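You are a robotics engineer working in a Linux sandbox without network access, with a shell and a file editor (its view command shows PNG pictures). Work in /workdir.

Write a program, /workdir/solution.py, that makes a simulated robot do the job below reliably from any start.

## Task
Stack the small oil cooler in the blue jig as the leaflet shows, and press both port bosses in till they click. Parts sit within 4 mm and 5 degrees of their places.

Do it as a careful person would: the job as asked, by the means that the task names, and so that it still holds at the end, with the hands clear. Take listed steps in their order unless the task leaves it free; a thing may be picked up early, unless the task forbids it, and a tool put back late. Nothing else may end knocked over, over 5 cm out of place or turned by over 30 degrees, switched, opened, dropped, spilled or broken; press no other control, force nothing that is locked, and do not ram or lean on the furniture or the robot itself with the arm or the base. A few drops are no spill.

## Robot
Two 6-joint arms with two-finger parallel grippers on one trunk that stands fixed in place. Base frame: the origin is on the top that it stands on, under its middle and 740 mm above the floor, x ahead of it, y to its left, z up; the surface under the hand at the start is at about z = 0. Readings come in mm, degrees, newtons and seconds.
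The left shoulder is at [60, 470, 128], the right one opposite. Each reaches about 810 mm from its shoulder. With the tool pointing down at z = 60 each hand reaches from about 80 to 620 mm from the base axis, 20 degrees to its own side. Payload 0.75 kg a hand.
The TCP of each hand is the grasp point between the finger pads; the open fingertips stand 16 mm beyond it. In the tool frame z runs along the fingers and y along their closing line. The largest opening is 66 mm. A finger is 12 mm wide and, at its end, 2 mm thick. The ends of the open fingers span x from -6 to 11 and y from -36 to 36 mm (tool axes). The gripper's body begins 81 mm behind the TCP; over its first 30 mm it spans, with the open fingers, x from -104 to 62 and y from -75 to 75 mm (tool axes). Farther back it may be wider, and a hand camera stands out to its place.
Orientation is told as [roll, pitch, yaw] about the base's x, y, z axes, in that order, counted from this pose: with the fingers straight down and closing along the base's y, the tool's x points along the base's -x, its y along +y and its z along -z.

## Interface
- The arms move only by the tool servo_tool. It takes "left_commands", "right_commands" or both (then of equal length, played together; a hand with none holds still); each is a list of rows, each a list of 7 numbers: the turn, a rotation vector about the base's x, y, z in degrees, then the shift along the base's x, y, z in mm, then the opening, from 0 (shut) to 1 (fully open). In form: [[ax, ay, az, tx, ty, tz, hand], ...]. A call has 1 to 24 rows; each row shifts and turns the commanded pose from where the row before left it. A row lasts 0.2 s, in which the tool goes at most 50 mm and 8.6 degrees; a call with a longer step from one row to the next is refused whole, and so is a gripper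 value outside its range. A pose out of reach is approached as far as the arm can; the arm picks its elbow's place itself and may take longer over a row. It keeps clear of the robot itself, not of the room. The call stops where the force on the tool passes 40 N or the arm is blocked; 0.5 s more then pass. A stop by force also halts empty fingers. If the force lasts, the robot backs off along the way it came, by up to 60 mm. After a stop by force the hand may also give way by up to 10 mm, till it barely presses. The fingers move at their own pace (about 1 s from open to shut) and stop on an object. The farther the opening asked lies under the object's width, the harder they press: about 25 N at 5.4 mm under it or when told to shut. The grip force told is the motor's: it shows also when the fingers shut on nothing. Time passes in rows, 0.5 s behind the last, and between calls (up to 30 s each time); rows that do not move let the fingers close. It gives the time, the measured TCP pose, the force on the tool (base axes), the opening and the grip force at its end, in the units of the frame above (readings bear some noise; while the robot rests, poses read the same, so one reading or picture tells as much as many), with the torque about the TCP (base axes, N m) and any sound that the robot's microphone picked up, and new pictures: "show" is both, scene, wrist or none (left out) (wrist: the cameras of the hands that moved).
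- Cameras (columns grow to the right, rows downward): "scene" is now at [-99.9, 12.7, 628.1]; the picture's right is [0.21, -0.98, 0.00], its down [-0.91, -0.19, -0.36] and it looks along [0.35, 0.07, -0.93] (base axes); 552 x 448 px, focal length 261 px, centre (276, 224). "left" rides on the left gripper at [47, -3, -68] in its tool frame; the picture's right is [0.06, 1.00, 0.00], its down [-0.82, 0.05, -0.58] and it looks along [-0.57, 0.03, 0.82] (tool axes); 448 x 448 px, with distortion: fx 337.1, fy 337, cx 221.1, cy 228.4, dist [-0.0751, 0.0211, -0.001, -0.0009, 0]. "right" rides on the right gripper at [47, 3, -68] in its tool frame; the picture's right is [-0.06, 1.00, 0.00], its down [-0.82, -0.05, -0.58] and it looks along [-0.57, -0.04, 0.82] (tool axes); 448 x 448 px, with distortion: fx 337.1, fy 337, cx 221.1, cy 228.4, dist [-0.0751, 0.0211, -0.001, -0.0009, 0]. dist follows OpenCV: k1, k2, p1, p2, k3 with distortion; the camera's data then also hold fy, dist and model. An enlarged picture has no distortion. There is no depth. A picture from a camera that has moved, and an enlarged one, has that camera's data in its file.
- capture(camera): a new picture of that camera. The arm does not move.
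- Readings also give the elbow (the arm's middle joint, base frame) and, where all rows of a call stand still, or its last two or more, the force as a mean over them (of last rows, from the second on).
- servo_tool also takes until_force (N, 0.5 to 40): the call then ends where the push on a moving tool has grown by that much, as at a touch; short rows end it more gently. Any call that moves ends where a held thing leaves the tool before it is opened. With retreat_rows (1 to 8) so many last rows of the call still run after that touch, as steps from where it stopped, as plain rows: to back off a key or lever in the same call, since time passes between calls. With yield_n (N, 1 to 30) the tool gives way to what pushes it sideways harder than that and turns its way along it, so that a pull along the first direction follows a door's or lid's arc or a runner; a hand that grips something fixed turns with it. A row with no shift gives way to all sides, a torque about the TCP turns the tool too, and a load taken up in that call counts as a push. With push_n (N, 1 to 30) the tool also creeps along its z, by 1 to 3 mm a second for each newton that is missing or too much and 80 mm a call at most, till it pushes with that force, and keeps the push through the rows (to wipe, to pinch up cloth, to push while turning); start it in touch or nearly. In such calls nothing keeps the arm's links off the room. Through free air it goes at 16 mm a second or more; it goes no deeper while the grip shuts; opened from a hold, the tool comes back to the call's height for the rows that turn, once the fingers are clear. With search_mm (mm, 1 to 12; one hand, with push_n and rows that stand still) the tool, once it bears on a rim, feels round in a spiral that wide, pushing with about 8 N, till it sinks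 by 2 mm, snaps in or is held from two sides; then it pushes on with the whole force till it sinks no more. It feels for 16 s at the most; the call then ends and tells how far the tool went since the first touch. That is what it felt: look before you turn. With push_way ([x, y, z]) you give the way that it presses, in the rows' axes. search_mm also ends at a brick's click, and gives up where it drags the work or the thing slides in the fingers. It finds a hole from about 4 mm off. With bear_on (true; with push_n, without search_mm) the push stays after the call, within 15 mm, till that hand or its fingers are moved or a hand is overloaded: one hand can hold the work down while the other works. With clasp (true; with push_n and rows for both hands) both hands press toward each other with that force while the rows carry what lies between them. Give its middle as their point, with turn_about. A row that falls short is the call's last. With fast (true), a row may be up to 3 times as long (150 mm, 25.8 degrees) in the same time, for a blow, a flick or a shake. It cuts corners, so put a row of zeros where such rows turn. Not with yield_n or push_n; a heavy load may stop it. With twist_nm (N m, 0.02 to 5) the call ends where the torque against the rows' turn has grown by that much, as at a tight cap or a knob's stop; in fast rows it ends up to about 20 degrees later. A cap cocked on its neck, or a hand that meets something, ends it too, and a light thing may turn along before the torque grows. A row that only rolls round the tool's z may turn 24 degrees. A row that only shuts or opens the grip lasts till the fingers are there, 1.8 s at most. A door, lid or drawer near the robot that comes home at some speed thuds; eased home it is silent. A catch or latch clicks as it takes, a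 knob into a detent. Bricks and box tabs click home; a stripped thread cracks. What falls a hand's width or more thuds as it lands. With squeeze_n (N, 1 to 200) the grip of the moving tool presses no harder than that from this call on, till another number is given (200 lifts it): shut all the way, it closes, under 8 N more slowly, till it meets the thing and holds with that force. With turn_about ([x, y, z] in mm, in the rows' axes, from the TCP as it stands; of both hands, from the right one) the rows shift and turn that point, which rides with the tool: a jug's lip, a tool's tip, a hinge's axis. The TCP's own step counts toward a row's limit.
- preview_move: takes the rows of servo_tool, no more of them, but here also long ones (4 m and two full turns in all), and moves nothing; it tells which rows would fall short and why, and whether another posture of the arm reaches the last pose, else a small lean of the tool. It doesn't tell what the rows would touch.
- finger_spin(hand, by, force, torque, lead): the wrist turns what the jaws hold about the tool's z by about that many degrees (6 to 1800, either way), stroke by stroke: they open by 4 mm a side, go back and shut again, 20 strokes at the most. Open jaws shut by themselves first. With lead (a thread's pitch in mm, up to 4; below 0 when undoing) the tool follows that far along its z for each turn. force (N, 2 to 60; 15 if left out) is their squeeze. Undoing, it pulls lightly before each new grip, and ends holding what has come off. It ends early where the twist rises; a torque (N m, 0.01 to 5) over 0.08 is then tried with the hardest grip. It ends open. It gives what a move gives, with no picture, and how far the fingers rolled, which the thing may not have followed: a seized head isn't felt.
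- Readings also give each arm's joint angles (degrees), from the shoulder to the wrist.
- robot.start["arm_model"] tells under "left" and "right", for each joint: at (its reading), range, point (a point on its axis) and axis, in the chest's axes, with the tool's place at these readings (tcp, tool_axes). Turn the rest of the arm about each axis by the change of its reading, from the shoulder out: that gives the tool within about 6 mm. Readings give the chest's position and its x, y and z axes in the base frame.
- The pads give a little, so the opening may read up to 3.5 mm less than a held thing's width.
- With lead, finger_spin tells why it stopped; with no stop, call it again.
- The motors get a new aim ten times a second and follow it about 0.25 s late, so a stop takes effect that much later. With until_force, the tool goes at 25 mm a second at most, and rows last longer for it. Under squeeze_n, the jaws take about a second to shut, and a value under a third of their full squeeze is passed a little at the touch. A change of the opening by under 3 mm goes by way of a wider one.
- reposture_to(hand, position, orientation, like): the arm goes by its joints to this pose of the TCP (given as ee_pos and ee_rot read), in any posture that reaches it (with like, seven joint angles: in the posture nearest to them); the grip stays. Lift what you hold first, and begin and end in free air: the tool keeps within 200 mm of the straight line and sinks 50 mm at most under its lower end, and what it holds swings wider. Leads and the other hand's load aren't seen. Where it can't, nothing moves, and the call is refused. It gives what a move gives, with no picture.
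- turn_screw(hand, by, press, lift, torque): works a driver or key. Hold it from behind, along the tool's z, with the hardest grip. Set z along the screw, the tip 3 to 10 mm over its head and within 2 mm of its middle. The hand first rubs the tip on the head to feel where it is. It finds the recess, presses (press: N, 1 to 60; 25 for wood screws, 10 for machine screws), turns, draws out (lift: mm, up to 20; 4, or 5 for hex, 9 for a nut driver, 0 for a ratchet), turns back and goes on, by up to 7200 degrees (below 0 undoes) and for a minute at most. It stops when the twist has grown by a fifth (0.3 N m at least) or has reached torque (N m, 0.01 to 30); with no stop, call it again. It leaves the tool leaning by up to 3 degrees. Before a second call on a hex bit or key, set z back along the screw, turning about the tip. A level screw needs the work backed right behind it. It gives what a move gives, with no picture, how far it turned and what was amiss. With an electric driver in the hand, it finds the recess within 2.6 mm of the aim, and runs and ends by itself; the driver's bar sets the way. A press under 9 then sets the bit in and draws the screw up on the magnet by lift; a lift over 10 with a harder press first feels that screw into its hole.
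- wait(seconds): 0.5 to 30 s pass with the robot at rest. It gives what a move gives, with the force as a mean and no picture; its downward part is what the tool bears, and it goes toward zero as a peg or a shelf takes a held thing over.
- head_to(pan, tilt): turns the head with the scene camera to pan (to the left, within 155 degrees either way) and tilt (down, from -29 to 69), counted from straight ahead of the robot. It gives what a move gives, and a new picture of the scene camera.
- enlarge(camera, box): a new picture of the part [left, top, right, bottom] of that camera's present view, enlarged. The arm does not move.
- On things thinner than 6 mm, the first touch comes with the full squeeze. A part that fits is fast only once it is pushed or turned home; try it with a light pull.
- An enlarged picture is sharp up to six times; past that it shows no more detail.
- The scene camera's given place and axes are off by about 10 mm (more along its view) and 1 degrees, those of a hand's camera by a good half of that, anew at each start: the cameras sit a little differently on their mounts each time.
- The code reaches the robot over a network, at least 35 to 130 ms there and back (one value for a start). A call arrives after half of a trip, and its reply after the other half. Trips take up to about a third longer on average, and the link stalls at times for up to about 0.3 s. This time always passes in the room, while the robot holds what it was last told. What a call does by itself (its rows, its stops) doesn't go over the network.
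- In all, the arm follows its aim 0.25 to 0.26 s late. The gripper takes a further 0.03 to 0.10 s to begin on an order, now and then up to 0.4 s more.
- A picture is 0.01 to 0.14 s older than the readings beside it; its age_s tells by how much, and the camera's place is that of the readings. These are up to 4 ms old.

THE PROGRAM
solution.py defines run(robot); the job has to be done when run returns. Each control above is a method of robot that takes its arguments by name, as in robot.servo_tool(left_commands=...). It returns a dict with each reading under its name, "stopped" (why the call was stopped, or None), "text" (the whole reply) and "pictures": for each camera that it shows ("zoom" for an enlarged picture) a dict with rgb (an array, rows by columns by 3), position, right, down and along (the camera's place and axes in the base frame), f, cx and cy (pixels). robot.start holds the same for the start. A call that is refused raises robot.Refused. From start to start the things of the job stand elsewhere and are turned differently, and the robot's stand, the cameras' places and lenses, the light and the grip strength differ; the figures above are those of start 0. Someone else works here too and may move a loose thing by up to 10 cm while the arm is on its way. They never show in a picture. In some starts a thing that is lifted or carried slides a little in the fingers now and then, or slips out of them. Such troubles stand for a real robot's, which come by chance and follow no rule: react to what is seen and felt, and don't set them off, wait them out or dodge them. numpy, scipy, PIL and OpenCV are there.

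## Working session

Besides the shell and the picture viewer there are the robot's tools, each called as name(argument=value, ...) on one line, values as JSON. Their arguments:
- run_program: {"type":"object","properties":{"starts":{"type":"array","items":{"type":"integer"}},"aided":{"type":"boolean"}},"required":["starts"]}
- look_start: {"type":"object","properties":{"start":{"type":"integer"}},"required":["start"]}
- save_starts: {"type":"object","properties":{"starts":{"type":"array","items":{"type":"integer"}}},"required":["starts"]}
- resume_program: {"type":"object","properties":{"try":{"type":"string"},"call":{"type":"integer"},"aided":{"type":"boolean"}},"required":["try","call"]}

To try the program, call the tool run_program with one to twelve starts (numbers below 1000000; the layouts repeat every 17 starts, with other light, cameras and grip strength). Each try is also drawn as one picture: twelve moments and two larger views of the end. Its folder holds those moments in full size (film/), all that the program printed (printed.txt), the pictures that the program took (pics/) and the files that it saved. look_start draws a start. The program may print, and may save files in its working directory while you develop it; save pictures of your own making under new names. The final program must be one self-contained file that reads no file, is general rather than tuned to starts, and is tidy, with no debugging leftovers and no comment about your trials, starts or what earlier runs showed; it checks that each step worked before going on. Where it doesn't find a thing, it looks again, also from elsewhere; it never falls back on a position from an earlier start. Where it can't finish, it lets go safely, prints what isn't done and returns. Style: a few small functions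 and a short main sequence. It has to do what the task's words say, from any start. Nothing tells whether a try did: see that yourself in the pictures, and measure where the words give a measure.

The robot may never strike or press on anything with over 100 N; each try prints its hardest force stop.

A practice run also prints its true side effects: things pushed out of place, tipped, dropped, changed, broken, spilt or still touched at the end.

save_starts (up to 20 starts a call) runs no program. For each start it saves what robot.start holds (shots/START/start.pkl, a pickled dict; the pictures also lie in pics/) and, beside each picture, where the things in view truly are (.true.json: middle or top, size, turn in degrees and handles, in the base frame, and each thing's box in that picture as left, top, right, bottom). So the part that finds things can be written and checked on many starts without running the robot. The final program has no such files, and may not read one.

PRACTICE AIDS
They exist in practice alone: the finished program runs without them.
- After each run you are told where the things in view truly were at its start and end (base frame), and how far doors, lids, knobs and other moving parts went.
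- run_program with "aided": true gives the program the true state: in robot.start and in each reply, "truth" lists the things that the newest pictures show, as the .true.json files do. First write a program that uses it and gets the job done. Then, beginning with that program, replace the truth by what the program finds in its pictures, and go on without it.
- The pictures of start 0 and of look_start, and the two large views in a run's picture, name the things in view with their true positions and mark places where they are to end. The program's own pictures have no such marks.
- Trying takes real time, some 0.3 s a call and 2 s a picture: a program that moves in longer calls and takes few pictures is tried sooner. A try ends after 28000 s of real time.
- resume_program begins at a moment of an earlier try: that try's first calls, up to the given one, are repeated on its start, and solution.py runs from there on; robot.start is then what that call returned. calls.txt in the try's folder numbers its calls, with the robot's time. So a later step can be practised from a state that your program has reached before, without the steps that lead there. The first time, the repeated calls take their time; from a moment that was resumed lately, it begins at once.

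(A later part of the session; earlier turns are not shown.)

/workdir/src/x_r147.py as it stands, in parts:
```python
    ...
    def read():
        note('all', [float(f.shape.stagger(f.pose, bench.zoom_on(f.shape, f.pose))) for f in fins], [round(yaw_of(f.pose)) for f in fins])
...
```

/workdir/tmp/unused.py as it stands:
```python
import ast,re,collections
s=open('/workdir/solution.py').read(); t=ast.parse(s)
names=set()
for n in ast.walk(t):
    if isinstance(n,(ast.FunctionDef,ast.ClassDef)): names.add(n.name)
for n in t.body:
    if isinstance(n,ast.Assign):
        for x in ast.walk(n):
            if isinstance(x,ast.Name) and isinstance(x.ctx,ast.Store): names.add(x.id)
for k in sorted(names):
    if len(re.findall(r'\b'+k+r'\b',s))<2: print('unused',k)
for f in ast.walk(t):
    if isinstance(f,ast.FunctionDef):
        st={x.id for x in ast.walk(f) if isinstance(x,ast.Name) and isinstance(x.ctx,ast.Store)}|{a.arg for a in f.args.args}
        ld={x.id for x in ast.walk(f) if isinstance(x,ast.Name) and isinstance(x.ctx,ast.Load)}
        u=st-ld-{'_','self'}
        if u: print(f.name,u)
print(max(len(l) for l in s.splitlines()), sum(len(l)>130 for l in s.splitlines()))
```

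run_program(starts=[178,179,180,181,182,183,184,185,186,187,188,189])

```text
start 178: the program crashed; ended at 970 s after 690 calls; force stops 0; side effects: none; picture: runs/058_start178/film.png
truly, at the start (base frame, mm): lower tank middle [82.0, 213.0, 15.0], turned -21.0 degrees; flat tube middle [304.0, 291.0, 64.0], turned -92.0 degrees; flat tube middle [303.0, 261.0, 64.0], turned -92.0 degrees; flat tube middle [302.0, 231.0, 64.0], turned -92.0 degrees; flat tube middle [301.0, 201.0, 64.0], turned -92.0 degrees; flat tube middle [299.0, 171.0, 64.0], turned -92.0 degrees; flat tube middle [298.0, 141.0, 64.0], turned -92.0 degrees; side plate middle [305.0, 319.0, 64.0], turned -92.0 degrees; side plate middle [297.0, 109.0, 64.0], turned -92.0 degrees; fin strip middle [317.0, -162.0, 46.0], turned -93.0 degrees; fin strip middle [315.0, -192.0, 46.0], turned -93.0 degrees; fin strip middle [314.0, -222.0, 46.0], turned -93.0 degrees; fin strip middle [313.0, -252.0, 46.0], turned -93.0 degrees; fin strip middle [311.0, -282.0, 46.0], turned -93.0 degrees; fin strip middle [310.0, -312.0, 46.0], turned -93.0 degrees; fin strip middle [308.0, -342.0, 46.0], turned -93.0 degrees
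truly, at the end (base frame, mm): lower tank middle [170.0, -1.0, 25.0], turned -90.0 degrees; flat tube middle [170.0, 47.0, 76.0], turned -90.0 degrees; flat tube middle [170.0, 28.0, 76.0], turned -90.0 degrees; flat tube middle [170.0, 9.0, 76.0], turned -90.0 degrees; flat tube middle [170.0, -10.0, 76.0], turned -90.0 degrees; flat tube middle [170.0, -29.0, 76.0], turned -90.0 degrees; flat tube middle [170.0, -48.0, 76.0], turned -90.0 degrees; side plate middle [169.0, 64.0, 76.0], turned -90.0 degrees; side plate middle [170.0, -65.0, 76.0], turned -90.0 degrees; fin strip middle [171.0, 56.0, 80.0], turned 90.0 degrees; fin strip middle [170.0, 38.0, 80.0], turned -90.0 degrees; fin strip middle [170.0, 18.0, 80.0], turned -90.0 degrees; fin strip middle [169.0, -1.0, 80.0], turned -90.0 degrees; fin strip middle [170.0, -20.0, 80.0], turned -90.0 degrees; fin strip middle [170.0, -39.0, 80.0], turned -90.0 degrees; fin strip middle [170.0, -58.0, 80.0], turned -90.0 degrees
Traceback (most recent call last):
  File "solution.py", line 1792, in persist
    return action(bench, hands, *what)
  File "solution.py", line 1687, in fit_in
    pick(bench, way)
    ~~~~^^^^^^^^^^^^
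  File "solution.py", line 1333, in pick
    visit(bench, hand, base, yaw_of(thing.pose))
    ~~~~~^^^^^^^^^^^^^^^^^^^^^^^^^^^^^^^^^^^^^^^
  File "solution.py", line 1311, in visit
    tie(hand, thing, share, seen, 0.5)
    ~~~^^^^^^^^^^^^^^^^^^^^^^^^^^^^^^^
  File "solution.py", line 1266, in tie
    raise Trouble(f"the {hand.side} hand does not see the {thing.name} where it was")
<run_path>.Trouble: the right hand does not see the boss 2 where it was

During handling of the above exception, another exception occurred:

Traceback (most recent call last):
  File "solution.py", line 1824, in run
    assemble(bench, hands)
    ~~~~~~~~^^^^^^^^^^^^^^
  File "solution.py", line 1816, in assemble
    persist(bench, hands, fit_in, step)
    ~~~~~~~^^^^^^^^^^^^^^^^^^^^^^^^^^^^
  File "solution.py", line 1796, in persist
    print(f"Trying again: {trouble}.")
                           ^^^^^^^
NameError: name 'trouble' is not defined. Did you mean: 'Trouble'?

start 179: the program ran to its end; ended at 1018 s after 723 calls; force stops 0; side effects: none; picture: runs/058_start179/film.png
truly, at the start (base frame, mm): lower tank middle [146.0, 303.0, 15.0], turned -122.0 degrees; flat tube middle [276.0, 361.0, 64.0], turned -77.0 degrees; flat tube middle [283.0, 332.0, 64.0], turned -77.0 degrees; flat tube middle [290.0, 302.0, 64.0], turned -77.0 degrees; flat tube middle [297.0, 273.0, 64.0], turned -77.0 degrees; flat tube middle [303.0, 244.0, 64.0], turned -77.0 degrees; flat tube middle [310.0, 215.0, 64.0], turned -77.0 degrees; side plate middle [270.0, 388.0, 64.0], turned -77.0 degrees; side plate middle [317.0, 183.0, 64.0], turned -77.0 degrees; fin strip middle [303.0, -207.0, 46.0], turned -108.0 degrees; fin strip middle [294.0, -236.0, 46.0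], turned -108.0 degrees; fin strip middle [284.0, -265.0, 46.0], turned -108.0 degrees; fin strip middle [275.0, -293.0, 46.0], turned -108.0 degrees; fin strip middle [266.0, -322.0, 46.0], turned -108.0 degrees; fin strip middle [257.0, -350.0, 46.0], turned -108.0 degrees; fin strip middle [247.0, -379.0, 46.0], turned -108.0 degrees
truly, at the end (base frame, mm): lower tank middle [170.0, -1.0, 25.0], turned -90.0 degrees; flat tube middle [170.0, 47.0, 76.0], turned -90.0 degrees; flat tube middle [170.0, 28.0, 76.0], turned -90.0 degrees; flat tube middle [170.0, 9.0, 76.0], turned -90.0 degrees; flat tube middle [170.0, -10.0, 76.0], turned -90.0 degrees; flat tube middle [170.0, -29.0, 76.0], turned -90.0 degrees; flat tube middle [169.0, -48.0, 76.0], turned -90.0 degrees; side plate middle [170.0, 64.0, 76.0], turned -90.0 degrees; fin strip middle [170.0, 56.0, 80.0], turned 90.0 degrees; fin strip middle [170.0, 38.0, 80.0], turned -90.0 degrees; fin strip middle [170.0, 18.0, 80.0], turned -90.0 degrees; fin strip middle [169.0, -1.0, 80.0], turned -90.0 degrees; fin strip middle [170.0, -19.0, 80.0], turned -90.0 degrees; fin strip middle [170.0, -38.0, 80.0], turned -90.0 degrees; fin strip middle [169.0, -57.0, 80.0], turned -90.0 degrees; header plate middle [169.0, -1.0, 127.0], turned -90.0 degrees
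The cooler is stacked, and both bosses have clicked in.

start 180: the program crashed; ended at 81 s after 49 calls; force stops 0; side effects: none; picture: runs/058_start180/film.png
truly, at the start (base frame, mm): lower tank middle [21.0, 197.0, 15.0], turned -155.0 degrees; flat tube middle [216.0, 394.0, 64.0], turned -100.0 degrees; flat tube middle [211.0, 364.0, 64.0], turned -100.0 degrees; flat tube middle [206.0, 335.0, 64.0], turned -100.0 degrees; flat tube middle [200.0, 305.0, 64.0], turned -100.0 degrees; flat tube middle [195.0, 275.0, 64.0], turned -100.0 degrees; flat tube middle [190.0, 246.0, 64.0], turned -100.0 degrees; side plate middle [221.0, 421.0, 64.0], turned -100.0 degrees; side plate middle [184.0, 214.0, 64.0], turned -100.0 degrees; fin strip middle [192.0, -178.0, 46.0], turned -96.0 degrees; fin strip middle [189.0, -208.0, 46.0], turned -96.0 degrees; fin strip middle [186.0, -238.0, 46.0], turned -96.0 degrees; fin strip middle [182.0, -268.0, 46.0], turned -96.0 degrees; fin strip middle [179.0, -297.0, 46.0], turned -96.0 degrees; fin strip middle [176.0, -327.0, 46.0], turned -96.0 degrees; fin strip middle [172.0, -357.0, 46.0], turned -96.0 degrees
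truly, at the end (base frame, mm): lower tank middle [46.0, 249.0, 15.0], turned -154.0 degrees; flat tube middle [216.0, 394.0, 64.0], turned -100.0 degrees; flat tube middle [211.0, 364.0, 64.0], turned -100.0 degrees; flat tube middle [206.0, 335.0, 64.0], turned -100.0 degrees; flat tube middle [200.0, 305.0, 64.0], turned -100.0 degrees; flat tube middle [195.0, 275.0, 64.0], turned -100.0 degrees; flat tube middle [190.0, 246.0, 64.0], turned -100.0 degrees; side plate middle [221.0, 421.0, 64.0], turned -100.0 degrees; side plate middle [184.0, 214.0, 64.0], turned -100.0 degrees; fin strip middle [192.0, -178.0, 46.0], turned -96.0 degrees; fin strip middle [189.0, -208.0, 46.0], turned -96.0 degrees; fin strip middle [186.0, -238.0, 46.0], turned -96.0 degrees; fin strip middle [182.0, -268.0, 46.0], turned -96.0 degrees; fin strip middle [179.0, -297.0, 46.0], turned -96.0 degrees; fin strip middle [176.0, -327.0, 46.0], turned -96.0 degrees; fin strip middle [172.0, -357.0, 46.0], turned -96.0 degrees
Traceback (most recent call last):
  File "solution.py", line 1792, in persist
    return action(bench, hands, *what)
  File "solution.py", line 1687, in fit_in
    pick(bench, way)
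    ~~~~^^^^^^^^^^^^
  File "solution.py", line 1341, in pick
    sight_in(bench, hand, base, view, top, (5, 5, 4, 1, 1, 2))
    ~~~~~~~~^^^^^^^^^^^^^^^^^^^^^^^^^^^^^^^^^^^^^^^^^^^^^^^^^^
  File "solution.py", line 1274, in sight_in
    tie(hand, thing, share, seen @ inv(about) @ thing.pose, 0.4 if unmoved else 0.62)
    ~~~^^^^^^^^^^^^^^^^^^^^^^^^^^^^^^^^^^^^^^^^^^^^^^^^^^^^^^^^^^^^^^^^^^^^^^^^^^^^^^
  File "solution.py", line 1266, in tie
    raise Trouble(f"the {hand.side} hand does not see the {thing.name} where it was")
<run_path>.Trouble: the left hand does not see the lower tank where it was

During handling of the above exception, another exception occurred:

Traceback (most recent call last):
  File "solution.py", line 1824, in run
    assemble(bench, hands)
    ~~~~~~~~^^^^^^^^^^^^^^
  File "solution.py", line 1816, in assemble
    persist(bench, hands, fit_in, step)
    ~~~~~~~^^^^^^^^^^^^^^^^^^^^^^^^^^^^
  File "solution.py", line 1796, in persist
    print(f"Trying again: {trouble}.")
                           ^^^^^^^
NameError: name 'trouble' is not defined. Did you mean: 'Trouble'?

start 181: the program crashed; ended at 442 s after 298 calls; force stops 0; side effects: none; picture: runs/058_start181/film.png
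truly, at the start (base frame, mm): lower tank middle [58.0, 283.0, 15.0], turned -164.0 degrees; flat tube middle [209.0, 366.0, 64.0], turned -89.0 degrees; flat tube middle [209.0, 336.0, 64.0], turned -89.0 degrees; flat tube middle [209.0, 306.0, 64.0], turned -89.0 degrees; flat tube middle [210.0, 276.0, 64.0], turned -89.0 degrees; flat tube middle [210.0, 246.0, 64.0], turned -89.0 degrees; flat tube middle [210.0, 216.0, 64.0], turned -89.0 degrees; side plate middle [208.0, 394.0, 64.0], turned -89.0 degrees; side plate middle [211.0, 184.0, 64.0], turned -89.0 degrees; fin strip middle [232.0, -198.0, 46.0], turned -101.0 degrees; fin strip middle [226.0, -228.0, 46.0], turned -101.0 degrees; fin strip middle [220.0, -257.0, 46.0], turned -101.0 degrees; fin strip middle [214.0, -286.0, 46.0], turned -101.0 degrees; fin strip middle [208.0, -316.0, 46.0], turned -101.0 degrees; fin strip middle [202.0, -345.0, 46.0], turned -101.0 degrees; fin strip middle [197.0, -375.0, 46.0], turned -101.0 degrees
truly, at the end (base frame, mm): lower tank middle [120.0, -1.0, 25.0], turned -90.0 degrees; flat tube middle [120.0, 47.0, 76.0], turned -90.0 degrees; flat tube middle [120.0, 28.0, 76.0], turned -90.0 degrees; flat tube middle [119.0, 9.0, 76.0], turned -90.0 degrees; flat tube middle [120.0, -10.0, 76.0], turned -90.0 degrees; flat tube middle [120.0, -29.0, 76.0], turned -90.0 degrees; flat tube middle [120.0, -48.0, 76.0], turned -90.0 degrees; side plate middle [140.0, 370.0, 18.0], turned -179.0 degrees; side plate middle [120.0, -66.0, 76.0], turned -90.0 degrees; fin strip middle [232.0, -198.0, 46.0], turned -101.0 degrees; fin strip middle [226.0, -228.0, 46.0], turned -101.0 degrees; fin strip middle [220.0, -257.0, 46.0], turned -101.0 degrees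; fin strip middle [214.0, -286.0, 46.0], turned -101.0 degrees; fin strip middle [208.0, -316.0, 46.0], turned -101.0 degrees; fin strip middle [202.0, -345.0, 46.0], turned -101.0 degrees; fin strip middle [197.0, -375.0, 46.0], turned -101.0 degrees
Traceback (most recent call last):
  File "solution.py", line 1792, in persist
    return action(bench, hands, *what)
  File "solution.py", line 1687, in fit_in
    pick(bench, way)
    ~~~~^^^^^^^^^^^^
  File "solution.py", line 1357, in pick
    hand.follow(track + hand.straight(backed(hand.tool, lift, slant), 150, track[-1]))
    ~~~~~~~~~~~^^^^^^^^^^^^^^^^^^^^^^^^^^^^^^^^^^^^^^^^^^^^^^^^^^^^^^^^^^^^^^^^^^^^^^^
  File "solution.py", line 680, in follow
    self.drive(track, free)
    ~~~~~~~~~~^^^^^^^^^^^^^
  File "solution.py", line 652, in drive
    raise Trouble(f"the {self.side} arm did not get there: {self.reply['stopped'] or 'out of reach'}")
<run_path>.Trouble: the left arm did not get there: stopped in row 11 (left hand): the held thing left the tool; the commanded pose is now the measured one

During handling of the above exception, another exception occurred:

Traceback (most recent call last):
  File "solution.py", line 1824, in run
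    assemble(bench, hands)
    ~~~~~~~~^^^^^^^^^^^^^^
  File "solution.py", line 1816, in assemble
    persist(bench, hands, fit_in, step)
    ~~~~~~~^^^^^^^^^^^^^^^^^^^^^^^^^^^^
  File "solution.py", line 1796, in persist
    print(f"Trying again: {trouble}.")
                           ^^^^^^^
NameError: name 'trouble' is not defined. Did you mean: 'Trouble'?

start 182: the program crashed; ended at 929 s after 668 calls; force stops 0; side effects: none; picture: runs/058_start182/film.png
truly, at the start (base frame, mm): lower tank middle [272.0, -16.0, 15.0], turned 89.0 degrees; flat tube middle [243.0, 397.0, 64.0], turned -99.0 degrees; flat tube middle [239.0, 367.0, 64.0], turned -99.0 degrees; flat tube middle [234.0, 338.0, 64.0], turned -99.0 degrees; flat tube middle [230.0, 308.0, 64.0], turned -99.0 degrees; flat tube middle [225.0, 279.0, 64.0], turned -99.0 degrees; flat tube middle [220.0, 249.0, 64.0], turned -99.0 degrees; side plate middle [248.0, 425.0, 64.0], turned -99.0 degrees; side plate middle [216.0, 217.0, 64.0], turned -99.0 degrees; fin strip middle [270.0, -162.0, 46.0], turned -105.0 degrees; fin strip middle [262.0, -191.0, 46.0], turned -105.0 degrees; fin strip middle [254.0, -220.0, 46.0], turned -105.0 degrees; fin strip middle [247.0, -249.0, 46.0], turned -105.0 degrees; fin strip middle [239.0, -278.0, 46.0], turned -105.0 degrees; fin strip middle [231.0, -307.0, 46.0], turned -105.0 degrees; fin strip middle [223.0, -336.0, 46.0], turned -105.0 degrees
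truly, at the end (base frame, mm): lower tank middle [170.0, 1.0, 25.0], turned 90.0 degrees; flat tube middle [169.0, 48.0, 76.0], turned -90.0 degrees; flat tube middle [170.0, 29.0, 76.0], turned -90.0 degrees; flat tube middle [170.0, 10.0, 76.0], turned -90.0 degrees; flat tube middle [169.0, -9.0, 76.0], turned -90.0 degrees; flat tube middle [170.0, -28.0, 76.0], turned -90.0 degrees; flat tube middle [170.0, -47.0, 76.0], turned -90.0 degrees; fin strip middle [169.0, 58.0, 80.0], turned -90.0 degrees; fin strip middle [169.0, 39.0, 80.0], turned -90.0 degrees; fin strip middle [170.0, 20.0, 80.0], turned -90.0 degrees; fin strip middle [170.0, 1.0, 80.0], turned -90.0 degrees; fin strip middle [170.0, -18.0, 80.0], turned -90.0 degrees; fin strip middle [171.0, -37.0, 80.0], turned -90.0 degrees; fin strip middle [170.0, -56.0, 80.0], turned -90.0 degrees; header plate middle [169.0, 0.0, 127.0], turned -90.0 degrees; upper tank middle [169.0, 0.0, 144.0], turned 90.0 degrees
Traceback (most recent call last):
  File "solution.py", line 1792, in persist
    return action(bench, hands, *what)
  File "solution.py", line 1688, in fit_in
    place(bench, way.hand, step, way.turn, way.height)
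    ~~~~~^^^^^^^^^^^^^^^^^^^^^^^^^^^^^^^^^^^^^^^^^^^^^
  File "solution.py", line 1516, in place
    travel(bench, hand, over @ inv(hand.hold))
    ~~~~~~^^^^^^^^^^^^^^^^^^^^^^^^^^^^^^^^^^^^
  File "solution.py", line 1152, in travel
    return hand.follow([hand.joints + 0.4 * (track[0] - hand.joints)] + track)
           ~~~~~~~~~~~^^^^^^^^^^^^^^^^^^^^^^^^^^^^^^^^^^^^^^^^^^^^^^^^^^^^^^^^
  File "solution.py", line 680, in follow
    self.drive(track, free)
    ~~~~~~~~~~^^^^^^^^^^^^^
  File "solution.py", line 652, in drive
    raise Trouble(f"the {self.side} arm did not get there: {self.reply['stopped'] or 'out of reach'}")
<run_path>.Trouble: the left arm did not get there: stopped in row 11 (left hand): the held thing left the tool; the commanded pose is now the measured one

During handling of the above exception, another exception occurred:

Traceback (most recent call last):
  File "solution.py", line 1824, in run
    assemble(bench, hands)
    ~~~~~~~~^^^^^^^^^^^^^^
  File "solution.py", line 1816, in assemble
    persist(bench, hands, fit_in, step)
    ~~~~~~~^^^^^^^^^^^^^^^^^^^^^^^^^^^^
  File "solution.py", line 1796, in persist
    print(f"Trying again: {trouble}.")
                           ^^^^^^^
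NameError: name 'trouble' is not defined. Did you mean: 'Trouble'?

start 183: the program crashed; ended at 843 s after 628 calls; force stops 0; side effects: none; picture: runs/058_start183/film.png
truly, at the start (base frame, mm): lower tank middle [47.0, 171.0, 15.0], turned -78.0 degrees; flat tube middle [174.0, 221.0, 64.0], turned -60.0 degrees; flat tube middle [189.0, 195.0, 64.0], turned -60.0 degrees; flat tube middle [204.0, 169.0, 64.0], turned -60.0 degrees; flat tube middle [219.0, 143.0, 64.0], turned -60.0 degrees; flat tube middle [234.0, 117.0, 64.0], turned -60.0 degrees; flat tube middle [249.0, 91.0, 64.0], turned -60.0 degrees; side plate middle [160.0, 245.0, 64.0], turned -60.0 degrees; side plate middle [265.0, 63.0, 64.0], turned -60.0 degrees; fin strip middle [224.0, -254.0, 46.0], turned -85.0 degrees; fin strip middle [227.0, -284.0, 46.0], turned -85.0 degrees; fin strip middle [229.0, -314.0, 46.0], turned -85.0 degrees; fin strip middle [232.0, -343.0, 46.0], turned -85.0 degrees; fin strip middle [234.0, -373.0, 46.0], turned -85.0 degrees; fin strip middle [237.0, -403.0, 46.0], turned -85.0 degrees; fin strip middle [240.0, -433.0, 46.0], turned -85.0 degrees
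truly, at the end (base frame, mm): lower tank middle [120.0, -50.0, 25.0], turned -90.0 degrees; flat tube middle [119.0, -79.0, 76.0], turned -90.0 degrees; flat tube middle [120.0, -60.0, 76.0], turned -90.0 degrees; flat tube middle [120.0, -3.0, 76.0], turned -90.0 degrees; flat tube middle [120.0, -22.0, 76.0], turned -90.0 degrees; flat tube middle [120.0, -41.0, 76.0], turned -90.0 degrees; flat tube middle [119.0, -98.0, 76.0], turned -90.0 degrees; side plate middle [120.0, 16.0, 76.0], turned -90.0 degrees; side plate middle [119.0, -116.0, 76.0], turned -90.0 degrees; fin strip middle [121.0, 7.0, 80.0], turned -90.0 degrees; fin strip middle [121.0, -12.0, 80.0], turned -90.0 degrees; fin strip middle [121.0, -32.0, 80.0], turned -90.0 degrees; fin strip middle [121.0, -51.0, 80.0], turned -90.0 degrees; fin strip middle [119.0, -70.0, 80.0], turned -90.0 degrees; fin strip middle [119.0, -89.0, 80.0], turned -90.0 degrees; fin strip middle [119.0, -108.0, 80.0], turned -90.0 degrees
Traceback (most recent call last):
  File "solution.py", line 1792, in persist
    return action(bench, hands, *what)
  File "solution.py", line 1687, in fit_in
    pick(bench, way)
    ~~~~^^^^^^^^^^^^
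  File "solution.py", line 1341, in pick
    sight_in(bench, hand, base, view, top, (5, 5, 4, 1, 1, 2))
    ~~~~~~~~^^^^^^^^^^^^^^^^^^^^^^^^^^^^^^^^^^^^^^^^^^^^^^^^^^
  File "solution.py", line 1274, in sight_in
    tie(hand, thing, share, seen @ inv(about) @ thing.pose, 0.4 if unmoved else 0.62)
    ~~~^^^^^^^^^^^^^^^^^^^^^^^^^^^^^^^^^^^^^^^^^^^^^^^^^^^^^^^^^^^^^^^^^^^^^^^^^^^^^^
  File "solution.py", line 1266, in tie
    raise Trouble(f"the {hand.side} hand does not see the {thing.name} where it was")
<run_path>.Trouble: the right hand does not see the header plate where it was

During handling of the above exception, another exception occurred:

Traceback (most recent call last):
  File "solution.py", line 1824, in run
    assemble(bench, hands)
    ~~~~~~~~^^^^^^^^^^^^^^
  File "solution.py", line 1816, in assemble
    persist(bench, hands, fit_in, step)
    ~~~~~~~^^^^^^^^^^^^^^^^^^^^^^^^^^^^
  File "solution.py", line 1796, in persist
    print(f"Trying again: {trouble}.")
                           ^^^^^^^
NameError: name 'trouble' is not defined. Did you mean: 'Trouble'?

start 184: the program crashed; ended at 885 s after 600 calls; force stops 0; side effects: none; picture: runs/058_start184/film.png
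truly, at the start (base frame, mm): lower tank middle [119.0, 310.0, 15.0], turned 74.0 degrees; flat tube middle [306.0, 195.0, 64.0], turned -91.0 degrees; flat tube middle [305.0, 165.0, 64.0], turned -91.0 degrees; flat tube middle [304.0, 135.0, 64.0], turned -91.0 degrees; flat tube middle [304.0, 105.0, 64.0], turned -91.0 degrees; flat tube middle [303.0, 75.0, 64.0], turned -91.0 degrees; flat tube middle [302.0, 45.0, 64.0], turned -91.0 degrees; side plate middle [307.0, 223.0, 64.0], turned -91.0 degrees; side plate middle [301.0, 13.0, 64.0], turned -91.0 degrees; fin strip middle [245.0, -290.0, 46.0], turned -90.0 degrees; fin strip middle [245.0, -320.0, 46.0], turned -90.0 degrees; fin strip middle [245.0, -350.0, 46.0], turned -90.0 degrees; fin strip middle [245.0, -380.0, 46.0], turned -90.0 degrees; fin strip middle [245.0, -410.0, 46.0], turned -90.0 degrees; fin strip middle [245.0, -440.0, 46.0], turned -90.0 degrees; fin strip middle [245.0, -470.0, 46.0], turned -90.0 degrees
truly, at the end (base frame, mm): lower tank middle [170.0, -101.0, 25.0], turned -90.0 degrees; flat tube middle [170.0, -110.0, 76.0], turned -90.0 degrees; flat tube middle [170.0, -91.0, 76.0], turned -90.0 degrees; flat tube middle [170.0, -53.0, 76.0], turned -90.0 degrees; flat tube middle [170.0, -72.0, 76.0], turned -90.0 degrees; flat tube middle [170.0, -129.0, 76.0], turned -90.0 degrees; flat tube middle [170.0, -148.0, 76.0], turned -90.0 degrees; side plate middle [170.0, -35.0, 76.0], turned -90.0 degrees; side plate middle [170.0, -167.0, 76.0], turned -90.0 degrees; fin strip middle [170.0, -44.0, 80.0], turned -90.0 degrees; fin strip middle [169.0, -63.0, 80.0], turned -90.0 degrees; fin strip middle [170.0, -82.0, 80.0], turned -90.0 degrees; fin strip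 middle [169.0, -101.0, 80.0], turned -90.0 degrees; fin strip middle [170.0, -120.0, 80.0], turned -90.0 degrees; fin strip middle [169.0, -139.0, 80.0], turned -90.0 degrees; fin strip middle [169.0, -158.0, 80.0], turned 90.0 degrees
Traceback (most recent call last):
  File "solution.py", line 1792, in persist
    return action(bench, hands, *what)
  File "solution.py", line 1687, in fit_in
    pick(bench, way)
    ~~~~^^^^^^^^^^^^
  File "solution.py", line 1341, in pick
    sight_in(bench, hand, base, view, top, (5, 5, 4, 1, 1, 2))
    ~~~~~~~~^^^^^^^^^^^^^^^^^^^^^^^^^^^^^^^^^^^^^^^^^^^^^^^^^^
  File "solution.py", line 1274, in sight_in
    tie(hand, thing, share, seen @ inv(about) @ thing.pose, 0.4 if unmoved else 0.62)
    ~~~^^^^^^^^^^^^^^^^^^^^^^^^^^^^^^^^^^^^^^^^^^^^^^^^^^^^^^^^^^^^^^^^^^^^^^^^^^^^^^
  File "solution.py", line 1266, in tie
    raise Trouble(f"the {hand.side} hand does not see the {thing.name} where it was")
<run_path>.Trouble: the right hand does not see the header plate where it was

During handling of the above exception, another exception occurred:

Traceback (most recent call last):
  File "solution.py", line 1824, in run
    assemble(bench, hands)
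    ~~~~~~~~^^^^^^^^^^^^^^
  File "solution.py", line 1816, in assemble
    persist(bench, hands, fit_in, step)
    ~~~~~~~^^^^^^^^^^^^^^^^^^^^^^^^^^^^
  File "solution.py", line 1796, in persist
    print(f"Trying again: {trouble}.")
                           ^^^^^^^
NameError: name 'trouble' is not defined. Did you mean: 'Trouble'?

start 185: the program ran to its end; ended at 1060 s after 762 calls; force stops 0; side effects: none; picture: runs/058_start185/film.png
truly, at the start (base frame, mm): lower tank middle [93.0, 170.0, 15.0], turned -146.0 degrees; flat tube middle [301.0, 382.0, 64.0], turned -86.0 degrees; flat tube middle [303.0, 352.0, 64.0], turned -86.0 degrees; flat tube middle [305.0, 322.0, 64.0], turned -86.0 degrees; flat tube middle [307.0, 292.0, 64.0], turned -86.0 degrees; flat tube middle [309.0, 262.0, 64.0], turned -86.0 degrees; flat tube middle [311.0, 232.0, 64.0], turned -86.0 degrees; side plate middle [299.0, 409.0, 64.0], turned -86.0 degrees; side plate middle [313.0, 200.0, 64.0], turned -86.0 degrees; fin strip middle [267.0, -176.0, 46.0], turned -77.0 degrees; fin strip middle [274.0, -206.0, 46.0], turned -77.0 degrees; fin strip middle [280.0, -235.0, 46.0], turned -77.0 degrees; fin strip middle [287.0, -264.0, 46.0], turned -77.0 degrees; fin strip middle [293.0, -293.0, 46.0], turned -77.0 degrees; fin strip middle [300.0, -323.0, 46.0], turned -77.0 degrees; fin strip middle [306.0, -352.0, 46.0], turned -77.0 degrees
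truly, at the end (base frame, mm): lower tank middle [169.0, -1.0, 25.0], turned -90.0 degrees; flat tube middle [169.0, 47.0, 76.0], turned -90.0 degrees; flat tube middle [169.0, 28.0, 76.0], turned -90.0 degrees; flat tube middle [169.0, 9.0, 76.0], turned -90.0 degrees; flat tube middle [169.0, -10.0, 76.0], turned -90.0 degrees; flat tube middle [169.0, -29.0, 76.0], turned -90.0 degrees; flat tube middle [169.0, -48.0, 76.0], turned -90.0 degrees; side plate middle [169.0, 64.0, 76.0], turned -90.0 degrees; fin strip middle [168.0, 57.0, 80.0], turned 90.0 degrees; fin strip middle [168.0, 38.0, 80.0], turned -90.0 degrees; fin strip middle [167.0, 19.0, 80.0], turned -90.0 degrees; fin strip middle [169.0, 0.0, 80.0], turned -90.0 degrees; fin strip middle [168.0, -20.0, 80.0], turned -90.0 degrees; fin strip middle [168.0, -39.0, 80.0], turned -90.0 degrees; fin strip middle [168.0, -57.0, 80.0], turned -90.0 degrees; header plate middle [169.0, -1.0, 127.0], turned 90.0 degrees
The cooler is stacked, and both bosses have clicked in.

start 186: the program crashed; ended at 918 s after 645 calls; force stops 0; side effects: none; picture: runs/058_start186/film.png
truly, at the start (base frame, mm): lower tank middle [77.0, 314.0, 15.0], turned -45.0 degrees; flat tube middle [237.0, 316.0, 64.0], turned -95.0 degrees; flat tube middle [234.0, 286.0, 64.0], turned -95.0 degrees; flat tube middle [231.0, 256.0, 64.0], turned -95.0 degrees; flat tube middle [229.0, 226.0, 64.0], turned -95.0 degrees; flat tube middle [226.0, 196.0, 64.0], turned -95.0 degrees; flat tube middle [223.0, 166.0, 64.0], turned -95.0 degrees; side plate middle [239.0, 344.0, 64.0], turned -95.0 degrees; side plate middle [220.0, 134.0, 64.0], turned -95.0 degrees; fin strip middle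 [304.0, -136.0, 46.0], turned -106.0 degrees; fin strip middle [295.0, -165.0, 46.0], turned -106.0 degrees; fin strip middle [287.0, -194.0, 46.0], turned -106.0 degrees; fin strip middle [278.0, -223.0, 46.0], turned -106.0 degrees; fin strip middle [270.0, -251.0, 46.0], turned -106.0 degrees; fin strip middle [261.0, -280.0, 46.0], turned -106.0 degrees; fin strip middle [253.0, -309.0, 46.0], turned -106.0 degrees
truly, at the end (base frame, mm): lower tank middle [171.0, -51.0, 25.0], turned 90.0 degrees; flat tube middle [170.0, -98.0, 76.0], turned -90.0 degrees; flat tube middle [171.0, -79.0, 76.0], turned -90.0 degrees; flat tube middle [170.0, -3.0, 76.0], turned -90.0 degrees; flat tube middle [170.0, -22.0, 76.0], turned -90.0 degrees; flat tube middle [171.0, -41.0, 76.0], turned -90.0 degrees; flat tube middle [171.0, -60.0, 76.0], turned -90.0 degrees; side plate middle [170.0, 15.0, 76.0], turned -90.0 degrees; side plate middle [171.0, -115.0, 76.0], turned -90.0 degrees; fin strip middle [171.0, 6.0, 80.0], turned -90.0 degrees; fin strip middle [172.0, -13.0, 80.0], turned -90.0 degrees; fin strip middle [171.0, -32.0, 80.0], turned -90.0 degrees; fin strip middle [171.0, -51.0, 80.0], turned -90.0 degrees; fin strip middle [170.0, -69.0, 80.0], turned -90.0 degrees; fin strip middle [171.0, -89.0, 80.0], turned -90.0 degrees; fin strip middle [170.0, -107.0, 80.0], turned -90.0 degrees
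Traceback (most recent call last):
  File "solution.py", line 1792, in persist
    return action(bench, hands, *what)
  File "solution.py", line 1687, in fit_in
    pick(bench, way)
    ~~~~^^^^^^^^^^^^
  File "solution.py", line 1333, in pick
    visit(bench, hand, base, yaw_of(thing.pose))
    ~~~~~^^^^^^^^^^^^^^^^^^^^^^^^^^^^^^^^^^^^^^^
  File "solution.py", line 1300, in visit
    raise Trouble(f"the {hand.side} hand gets no view of the {thing.name}")
<run_path>.Trouble: the right hand gets no view of the boss 1

During handling of the above exception, another exception occurred:

Traceback (most recent call last):
  File "solution.py", line 1824, in run
    assemble(bench, hands)
    ~~~~~~~~^^^^^^^^^^^^^^
  File "solution.py", line 1816, in assemble
    persist(bench, hands, fit_in, step)
    ~~~~~~~^^^^^^^^^^^^^^^^^^^^^^^^^^^^
  File "solution.py", line 1796, in persist
    print(f"Trying again: {trouble}.")
                           ^^^^^^^
NameError: name 'trouble' is not defined. Did you mean: 'Trouble'?

start 187: the program ran to its end; ended at 992 s after 893 calls; force stops 0; side effects: none; picture: runs/058_start187/film.png
truly, at the start (base frame, mm): lower tank middle [97.0, 307.0, 15.0], turned 78.0 degrees; flat tube middle [250.0, 270.0, 64.0], turned -75.0 degrees; flat tube middle [258.0, 241.0, 64.0], turned -75.0 degrees; flat tube middle [266.0, 212.0, 64.0], turned -75.0 degrees; flat tube middle [274.0, 183.0, 64.0], turned -75.0 degrees; flat tube middle [281.0, 154.0, 64.0], turned -75.0 degrees; flat tube middle [289.0, 125.0, 64.0], turned -75.0 degrees; side plate middle [243.0, 297.0, 64.0], turned -75.0 degrees; side plate middle [297.0, 94.0, 64.0], turned -75.0 degrees; fin strip middle [293.0, -88.0, 46.0], turned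 -90.0 degrees; fin strip middle [293.0, -118.0, 46.0], turned -90.0 degrees; fin strip middle [293.0, -148.0, 46.0], turned -90.0 degrees; fin strip middle [293.0, -178.0, 46.0], turned -90.0 degrees; fin strip middle [293.0, -208.0, 46.0], turned -90.0 degrees; fin strip middle [293.0, -238.0, 46.0], turned -90.0 degrees; fin strip middle [293.0, -268.0, 46.0], turned -90.0 degrees
truly, at the end (base frame, mm): lower tank middle [170.0, 0.0, 25.0], turned 90.0 degrees; flat tube middle [170.0, 48.0, 76.0], turned -90.0 degrees; flat tube middle [170.0, 29.0, 76.0], turned -90.0 degrees; flat tube middle [170.0, 10.0, 76.0], turned -90.0 degrees; flat tube middle [170.0, -9.0, 76.0], turned -90.0 degrees; flat tube middle [170.0, -28.0, 76.0], turned -90.0 degrees; flat tube middle [170.0, -47.0, 76.0], turned -90.0 degrees; side plate middle [170.0, 65.0, 76.0], turned -90.0 degrees; side plate middle [170.0, -64.0, 76.0], turned -90.0 degrees; fin strip middle [170.0, 57.0, 80.0], turned -90.0 degrees; fin strip middle [168.0, 38.0, 80.0], turned -90.0 degrees; fin strip middle [169.0, 19.0, 80.0], turned -90.0 degrees; fin strip middle [170.0, 0.0, 80.0], turned -90.0 degrees; fin strip middle [169.0, -19.0, 80.0], turned -90.0 degrees; fin strip middle [169.0, -38.0, 80.0], turned -90.0 degrees; fin strip middle [169.0, -57.0, 80.0], turned -90.0 degrees
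The cooler is stacked, and both bosses have clicked in.

start 188: the program ran to its end; ended at 1145 s after 808 calls; force stops 0; side effects: none; picture: runs/058_start188/film.png
truly, at the start (base frame, mm): lower tank middle [185.0, 330.0, 15.0], turned 83.0 degrees; flat tube middle [315.0, 312.0, 64.0], turned -97.0 degrees; flat tube middle [311.0, 282.0, 64.0], turned -97.0 degrees; flat tube middle [308.0, 252.0, 64.0], turned -97.0 degrees; flat tube middle [304.0, 223.0, 64.0], turned -97.0 degrees; flat tube middle [301.0, 193.0, 64.0], turned -97.0 degrees; flat tube middle [298.0, 163.0, 64.0], turned -97.0 degrees; side plate middle [318.0, 340.0, 64.0], turned -97.0 degrees; side plate middle [294.0, 131.0, 64.0], turned -97.0 degrees; fin strip middle [312.0, -209.0, 46.0], turned -92.0 degrees; fin strip middle [311.0, -239.0, 46.0], turned -92.0 degrees; fin strip middle [310.0, -269.0, 46.0], turned -92.0 degrees; fin strip middle [308.0, -299.0, 46.0], turned -92.0 degrees; fin strip middle [307.0, -329.0, 46.0], turned -92.0 degrees; fin strip middle [306.0, -359.0, 46.0], turned -92.0 degrees; fin strip middle [305.0, -389.0, 46.0], turned -92.0 degrees
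truly, at the end (base frame, mm): lower tank middle [170.0, -1.0, 25.0], turned 90.0 degrees; flat tube middle [171.0, 47.0, 76.0], turned -90.0 degrees; flat tube middle [171.0, 28.0, 76.0], turned -90.0 degrees; flat tube middle [171.0, 9.0, 76.0], turned -90.0 degrees; flat tube middle [171.0, -10.0, 76.0], turned -90.0 degrees; flat tube middle [171.0, -29.0, 76.0], turned -90.0 degrees; flat tube middle [171.0, -48.0, 76.0], turned -90.0 degrees; side plate middle [171.0, 64.0, 76.0], turned -90.0 degrees; fin strip middle [170.0, 37.0, 80.0], turned -90.0 degrees; fin strip middle [171.0, 18.0, 80.0], turned -90.0 degrees; fin strip middle [170.0, -1.0, 80.0], turned -90.0 degrees; fin strip middle [171.0, -20.0, 80.0], turned -90.0 degrees; fin strip middle [172.0, -39.0, 80.0], turned -90.0 degrees; fin strip middle [171.0, -58.0, 80.0], turned -90.0 degrees; fin strip middle [171.0, 56.0, 80.0], turned -90.0 degrees; header plate middle [171.0, -1.0, 127.0], turned 90.0 degrees
The cooler is stacked, and both bosses have clicked in.

start 189: the program ran to its end; ended at 1080 s after 811 calls; force stops 0; side effects: none; picture: runs/058_start189/film.png
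truly, at the start (base frame, mm): lower tank middle [13.0, 155.0, 15.0], turned 177.0 degrees; flat tube middle [160.0, 310.0, 64.0], turned -90.0 degrees; flat tube middle [160.0, 280.0, 64.0], turned -90.0 degrees; flat tube middle [160.0, 250.0, 64.0], turned -90.0 degrees; flat tube middle [160.0, 220.0, 64.0], turned -90.0 degrees; flat tube middle [161.0, 190.0, 64.0], turned -90.0 degrees; flat tube middle [161.0, 160.0, 64.0], turned -90.0 degrees; side plate middle [160.0, 338.0, 64.0], turned -90.0 degrees; side plate middle [161.0, 128.0, 64.0], turned -90.0 degrees; fin strip middle [215.0, -284.0, 46.0], turned -93.0 degrees; fin strip middle [214.0, -314.0, 46.0], turned -93.0 degrees; fin strip middle [212.0, -344.0, 46.0], turned -93.0 degrees; fin strip middle [210.0, -374.0, 46.0], turned -93.0 degrees; fin strip middle [209.0, -404.0, 46.0], turned -93.0 degrees; fin strip middle [207.0, -434.0, 46.0], turned -93.0 degrees; fin strip middle [206.0, -464.0, 46.0], turned -93.0 degrees
truly, at the end (base frame, mm): lower tank middle [120.0, -50.0, 25.0], turned -90.0 degrees; flat tube middle [120.0, -3.0, 76.0], turned -90.0 degrees; flat tube middle [120.0, -22.0, 76.0], turned -90.0 degrees; flat tube middle [120.0, -41.0, 76.0], turned -90.0 degrees; flat tube middle [120.0, -60.0, 76.0], turned -90.0 degrees; flat tube middle [120.0, -79.0, 76.0], turned -90.0 degrees; flat tube middle [120.0, -98.0, 76.0], turned -90.0 degrees; side plate middle [120.0, 14.0, 76.0], turned -90.0 degrees; fin strip middle [120.0, 7.0, 80.0], turned -90.0 degrees; fin strip middle [120.0, -12.0, 80.0], turned -90.0 degrees; fin strip middle [121.0, -31.0, 80.0], turned -90.0 degrees; fin strip middle [119.0, -50.0, 80.0], turned -90.0 degrees; fin strip middle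 [120.0, -69.0, 80.0], turned 90.0 degrees; fin strip middle [120.0, -88.0, 80.0], turned 90.0 degrees; fin strip middle [120.0, -107.0, 80.0], turned 90.0 degrees; header plate middle [120.0, -49.0, 127.0], turned -89.0 degrees
The cooler is stacked, and both bosses have clicked in.
```

```bash
cd /workdir; cat final.py; grep -n "def persist" -A14 solution.py; python3 -m pyflakes --version 2>&1 | head -1; diff solution_055.py solution.py
```

```text
"""Builds the tidy solution.py."""
import glob,re,sys
s=''.join(open(p).read() for p in sorted(glob.glob('/workdir/src/[a-w]_*.py')))
s=s.replace('note(hand.find_fingers())','hand.find_fingers()')
s=re.sub(r'^ +(dbg|note|checkpoint)\(.*\n','',s,flags=re.M)
for a,b in (('for i, step in enumerate(steps(bench)):','for step in steps(bench):'),
            ('except (Trouble, bench.robot.Refused) as trouble:','except (Trouble, bench.robot.Refused):'),
            ('{trouble}.")\n    bench.overview()\n','{trouble}.")\n')):
    assert a in s,a; s=s.replace(a,b)
open(sys.argv[1] if sys.argv[1:] else '/workdir/solution.py','w').write(s)
1786:def persist(bench, hands, action, *what):
1787-    """Does something, and after a mishap sorts things out and tries again."""
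1788-    for attempt in range(TRIES):
1789-        try:
1790-            if attempt:
1791-                recover(bench, hands)
1792-            return action(bench, hands, *what)
1793-        except (Trouble, bench.robot.Refused):
1794-            if attempt == TRIES - 1:
1795-                raise
1796-            print(f"Trying again: {trouble}.")
1797-
1798-
1799-def get_bearings(bench, hands):
1800-    """Finds everything on the table, and ties both hands to the empty jig."""
python3.13: No module named pyflakes
401c401
<         pixels = view.project(apply(m, cloud(range(-4, 5), across, [79]))).astype("f4").reshape(9, -1, 2)
---
>         pixels = view.project(apply(m, cloud(range(-4, 5), across, [78.5]))).astype("f4").reshape(9, -1, 2)
1550,1552c1550,1552
< def pinch(bench, hand, fin, stagger):
<     """Shuts the fingers on a fin that stands out of its row, which brings it flush with its neighbours."""
<     flush, astride = (fin.pose @ pose(y=y) @ inv(hand.hold) for y in (0, stagger / 2))
---
> def pinch(bench, hand, fin, stagger, aim):
>     """Shuts the fingers on a fin that stands out of its row, at an aim across it, which brings it flush with its neighbours."""
>     flush, astride = (fin.pose @ pose(y=y) @ inv(hand.hold) for y in (aim, aim + stagger / 2))
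1558c1558
<     hand.settle(flush, TIP, (1.5, 1, 2, 1, 1, 2))
---
>     hand.settle(flush, TIP, (0.8, 1, 2, 1, 1, 2))
1566,1567c1566,1568
<     """Makes sure that a fin stands in line with the tubes."""
<     for pinches, allowed in enumerate((3, 3.5, 4)):
---
>     """Makes sure that a fin stands in line with the tubes; what is left after a pinch shows how far the hand was off."""
>     aim = 0
>     for pinches, allowed in enumerate((2, 2, 3, 4)):
1571,1572c1572,1574
<         if pinches < 2:
<             pinch(bench, hand, fin, stagger)
---
>         if pinches < 3:
>             aim -= 0.8 * np.clip(stagger, -4, 4) * (pinches > 0)
>             pinch(bench, hand, fin, stagger, aim)
1793a1796
>             print(f"Trying again: {trouble}.")
```

```bash
cd /workdir; cat final.py; grep -n "def persist" -A22 solution.py
```

```text
"""Builds the tidy solution.py."""
import glob,re,sys
s=''.join(open(p).read() for p in sorted(glob.glob('/workdir/src/[a-w]_*.py')))
s=s.replace('note(hand.find_fingers())','hand.find_fingers()')
s=re.sub(r'^ +(dbg|note|checkpoint)\(.*\n','',s,flags=re.M)
for a,b in (('for i, step in enumerate(steps(bench)):','for step in steps(bench):'),
            ('except (Trouble, bench.robot.Refused) as trouble:','except (Trouble, bench.robot.Refused):'),
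            ('{trouble}.")\n    bench.overview()\n','{trouble}.")\n')):
    assert a in s,a; s=s.replace(a,b)
open(sys.argv[1] if sys.argv[1:] else '/workdir/solution.py','w').write(s)
1786:def persist(bench, hands, action, *what):
1787-    """Does something, and after a mishap sorts things out and tries again."""
1788-    for attempt in range(TRIES):
1789-        try:
1790-            if attempt:
1791-                recover(bench, hands)
1792-            return action(bench, hands, *what)
1793-        except (Trouble, bench.robot.Refused):
1794-            if attempt == TRIES - 1:
1795-                raise
1796-            print(f"Trying again: {trouble}.")
1797-
1798-
1799-def get_bearings(bench, hands):
1800-    """Finds everything on the table, and ties both hands to the empty jig."""
1801-    for hand in hands:
1802-        park(bench, hand)
1803-        hand.find_fingers()
1804-    missing = bench.survey()
1805-    for hand in hands:
1806-        visit(bench, hand, bench.jig, 90 * -np.sign(hand.points[0, 1]))
1807-        park(bench, hand)
1808-    search(bench, hands, [thing for thing in missing if thing is not bench.leaflet])
```

```bash
cd /workdir; python3 - <<'E'
s=open('final.py').read()
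a="""            ('except (Trouble, bench.robot.Refused) as trouble:','except (Trouble, bench.robot.Refused):'),\n"""
assert a in s
open('final.py','w').write(s.replace(a,''))
E
python3 final.py; grep -n "def persist" -A12 solution.py; diff solution_055.py solution.py; python3 tmp/unused.py
cat > tmp/undef.py <<'E'
import symtable, builtins, sys, importlib.util
src=open('/workdir/solution.py').read()
top=symtable.symtable(src,'solution.py','exec')
defined={s.get_name() for s in top.get_symbols() if s.is_assigned() or s.is_imported() or s.is_namespace()}
def walk(t,path):
    for s in t.get_symbols():
        if s.is_referenced() and (s.is_global() or (t is top)) and s.get_name() not in defined and not hasattr(builtins,s.get_name()):
            print('UNDEFINED',path,s.get_name())
    for c in t.get_children(): walk(c,path+'.'+c.get_name())
walk(top,'')
print('checked')
E
python3 tmp/undef.py; wc -l solution.py; tail -60 solution.py
```

```text
1786:def persist(bench, hands, action, *what):
1787-    """Does something, and after a mishap sorts things out and tries again."""
1788-    for attempt in range(TRIES):
1789-        try:
1790-            if attempt:
1791-                recover(bench, hands)
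1792-            return action(bench, hands, *what)
1793-        except (Trouble, bench.robot.Refused) as trouble:
1794-            if attempt == TRIES - 1:
1795-                raise
1796-            print(f"Trying again: {trouble}.")
1797-
1798-
401c401
<         pixels = view.project(apply(m, cloud(range(-4, 5), across, [79]))).astype("f4").reshape(9, -1, 2)
---
>         pixels = view.project(apply(m, cloud(range(-4, 5), across, [78.5]))).astype("f4").reshape(9, -1, 2)
1550,1552c1550,1552
< def pinch(bench, hand, fin, stagger):
<     """Shuts the fingers on a fin that stands out of its row, which brings it flush with its neighbours."""
<     flush, astride = (fin.pose @ pose(y=y) @ inv(hand.hold) for y in (0, stagger / 2))
---
> def pinch(bench, hand, fin, stagger, aim):
>     """Shuts the fingers on a fin that stands out of its row, at an aim across it, which brings it flush with its neighbours."""
>     flush, astride = (fin.pose @ pose(y=y) @ inv(hand.hold) for y in (aim, aim + stagger / 2))
1558c1558
<     hand.settle(flush, TIP, (1.5, 1, 2, 1, 1, 2))
---
>     hand.settle(flush, TIP, (0.8, 1, 2, 1, 1, 2))
1566,1567c1566,1568
<     """Makes sure that a fin stands in line with the tubes."""
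<     for pinches, allowed in enumerate((3, 3.5, 4)):
---
>     """Makes sure that a fin stands in line with the tubes; what is left after a pinch shows how far the hand was off."""
>     aim = 0
>     for pinches, allowed in enumerate((2, 2, 3, 4)):
1571,1572c1572,1574
<         if pinches < 2:
<             pinch(bench, hand, fin, stagger)
---
>         if pinches < 3:
>             aim -= 0.8 * np.clip(stagger, -4, 4) * (pinches > 0)
>             pinch(bench, hand, fin, stagger, aim)
1791c1793
<         except (Trouble, bench.robot.Refused):
---
>         except (Trouble, bench.robot.Refused) as trouble:
1793a1796
>             print(f"Trying again: {trouble}.")
unused ON_RIMS
unused SLID
unused TURNED
outline {'eye'}
sharpen {'view'}
belied {'view', 'solids', 'm'}
shows {'view', 'm'}
129 0
checked
1831 solution.py
        return
    loose = [t for t in bench.loose if not t.rack]
    for hand, thing in itertools.product(hands, loose + bench.racks):
        hand.work_at(bench.jig)
        hand.fixes.pop(thing, None)
    find_again(bench, loose)
    search(bench, hands, [thing for thing in loose if thing.local is None])
    for thing in [t for t in bench.things if t.local is None and t.home[0]]:
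        thing.rack, thing.local = thing.home
        if bench.shows(thing) is None:
            thing.lay(None)
            raise Trouble(f"the {thing.name} has fallen")


def persist(bench, hands, action, *what):
    """Does something, and after a mishap sorts things out and tries again."""
    for attempt in range(TRIES):
        try:
            if attempt:
                recover(bench, hands)
            return action(bench, hands, *what)
        except (Trouble, bench.robot.Refused) as trouble:
            if attempt == TRIES - 1:
                raise
            print(f"Trying again: {trouble}.")


def get_bearings(bench, hands):
    """Finds everything on the table, and ties both hands to the empty jig."""
    for hand in hands:
        park(bench, hand)
        hand.find_fingers()
    missing = bench.survey()
    for hand in hands:
        visit(bench, hand, bench.jig, 90 * -np.sign(hand.points[0, 1]))
        park(bench, hand)
    search(bench, hands, [thing for thing in missing if thing is not bench.leaflet])


def assemble(bench, hands):
    persist(bench, hands, get_bearings)
    for boss in bench.bosses:
        persist(bench, hands, free_boss, boss)
    for step in steps(bench):
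        persist(bench, hands, fit_in, step)
    print("The cooler is stacked, and both bosses have clicked in.")


def run(robot):
    bench = Bench(robot)
    hands = [Hand(robot, side, bench.wall) for side in ("left", "right")]
    try:
        assemble(bench, hands)
    except (Trouble, robot.Refused) as trouble:
        left = [t.name for t in bench.loose + bench.tubes + bench.plates + bench.fins if t.rack is not bench.jig]
        print(f"Not finished: {trouble}. Not in place: {', '.join(left)}.")
    try:
        free_hands(bench, hands)
    except (Trouble, robot.Refused) as trouble:
        print(f"The hands are not parked: {trouble}.")
```

```bash
cd /workdir; grep -n "ON_RIMS\|SLID\|TURNED" solution.py; cp solution.py solution_059.py
```

```text
503:STANCES = UPRIGHT, ON_RIMS, ON_SIDE, UPSIDE_DOWN = [pose(z=z, ry=tilt) @ pose(*-RING)
507:FIN, TURNED_FIN = Fin(1), Fin(-1)
508:FIN.twins = TURNED_FIN.twins = [FIN, TURNED_FIN]
1063:         TURNED_FIN: [(0, 73)]}
1365:SLIPS = TURNED, SLID, SUNK = (2, 1, 2.3, 1, 5, 9), (4, 1, 5, 1, 3, 3), (3, 1, 5, 1, 3, 3)
1397:    view, small = hand.view(), hand.thing.shape in (FIN, TURNED_FIN, BOSS)
```

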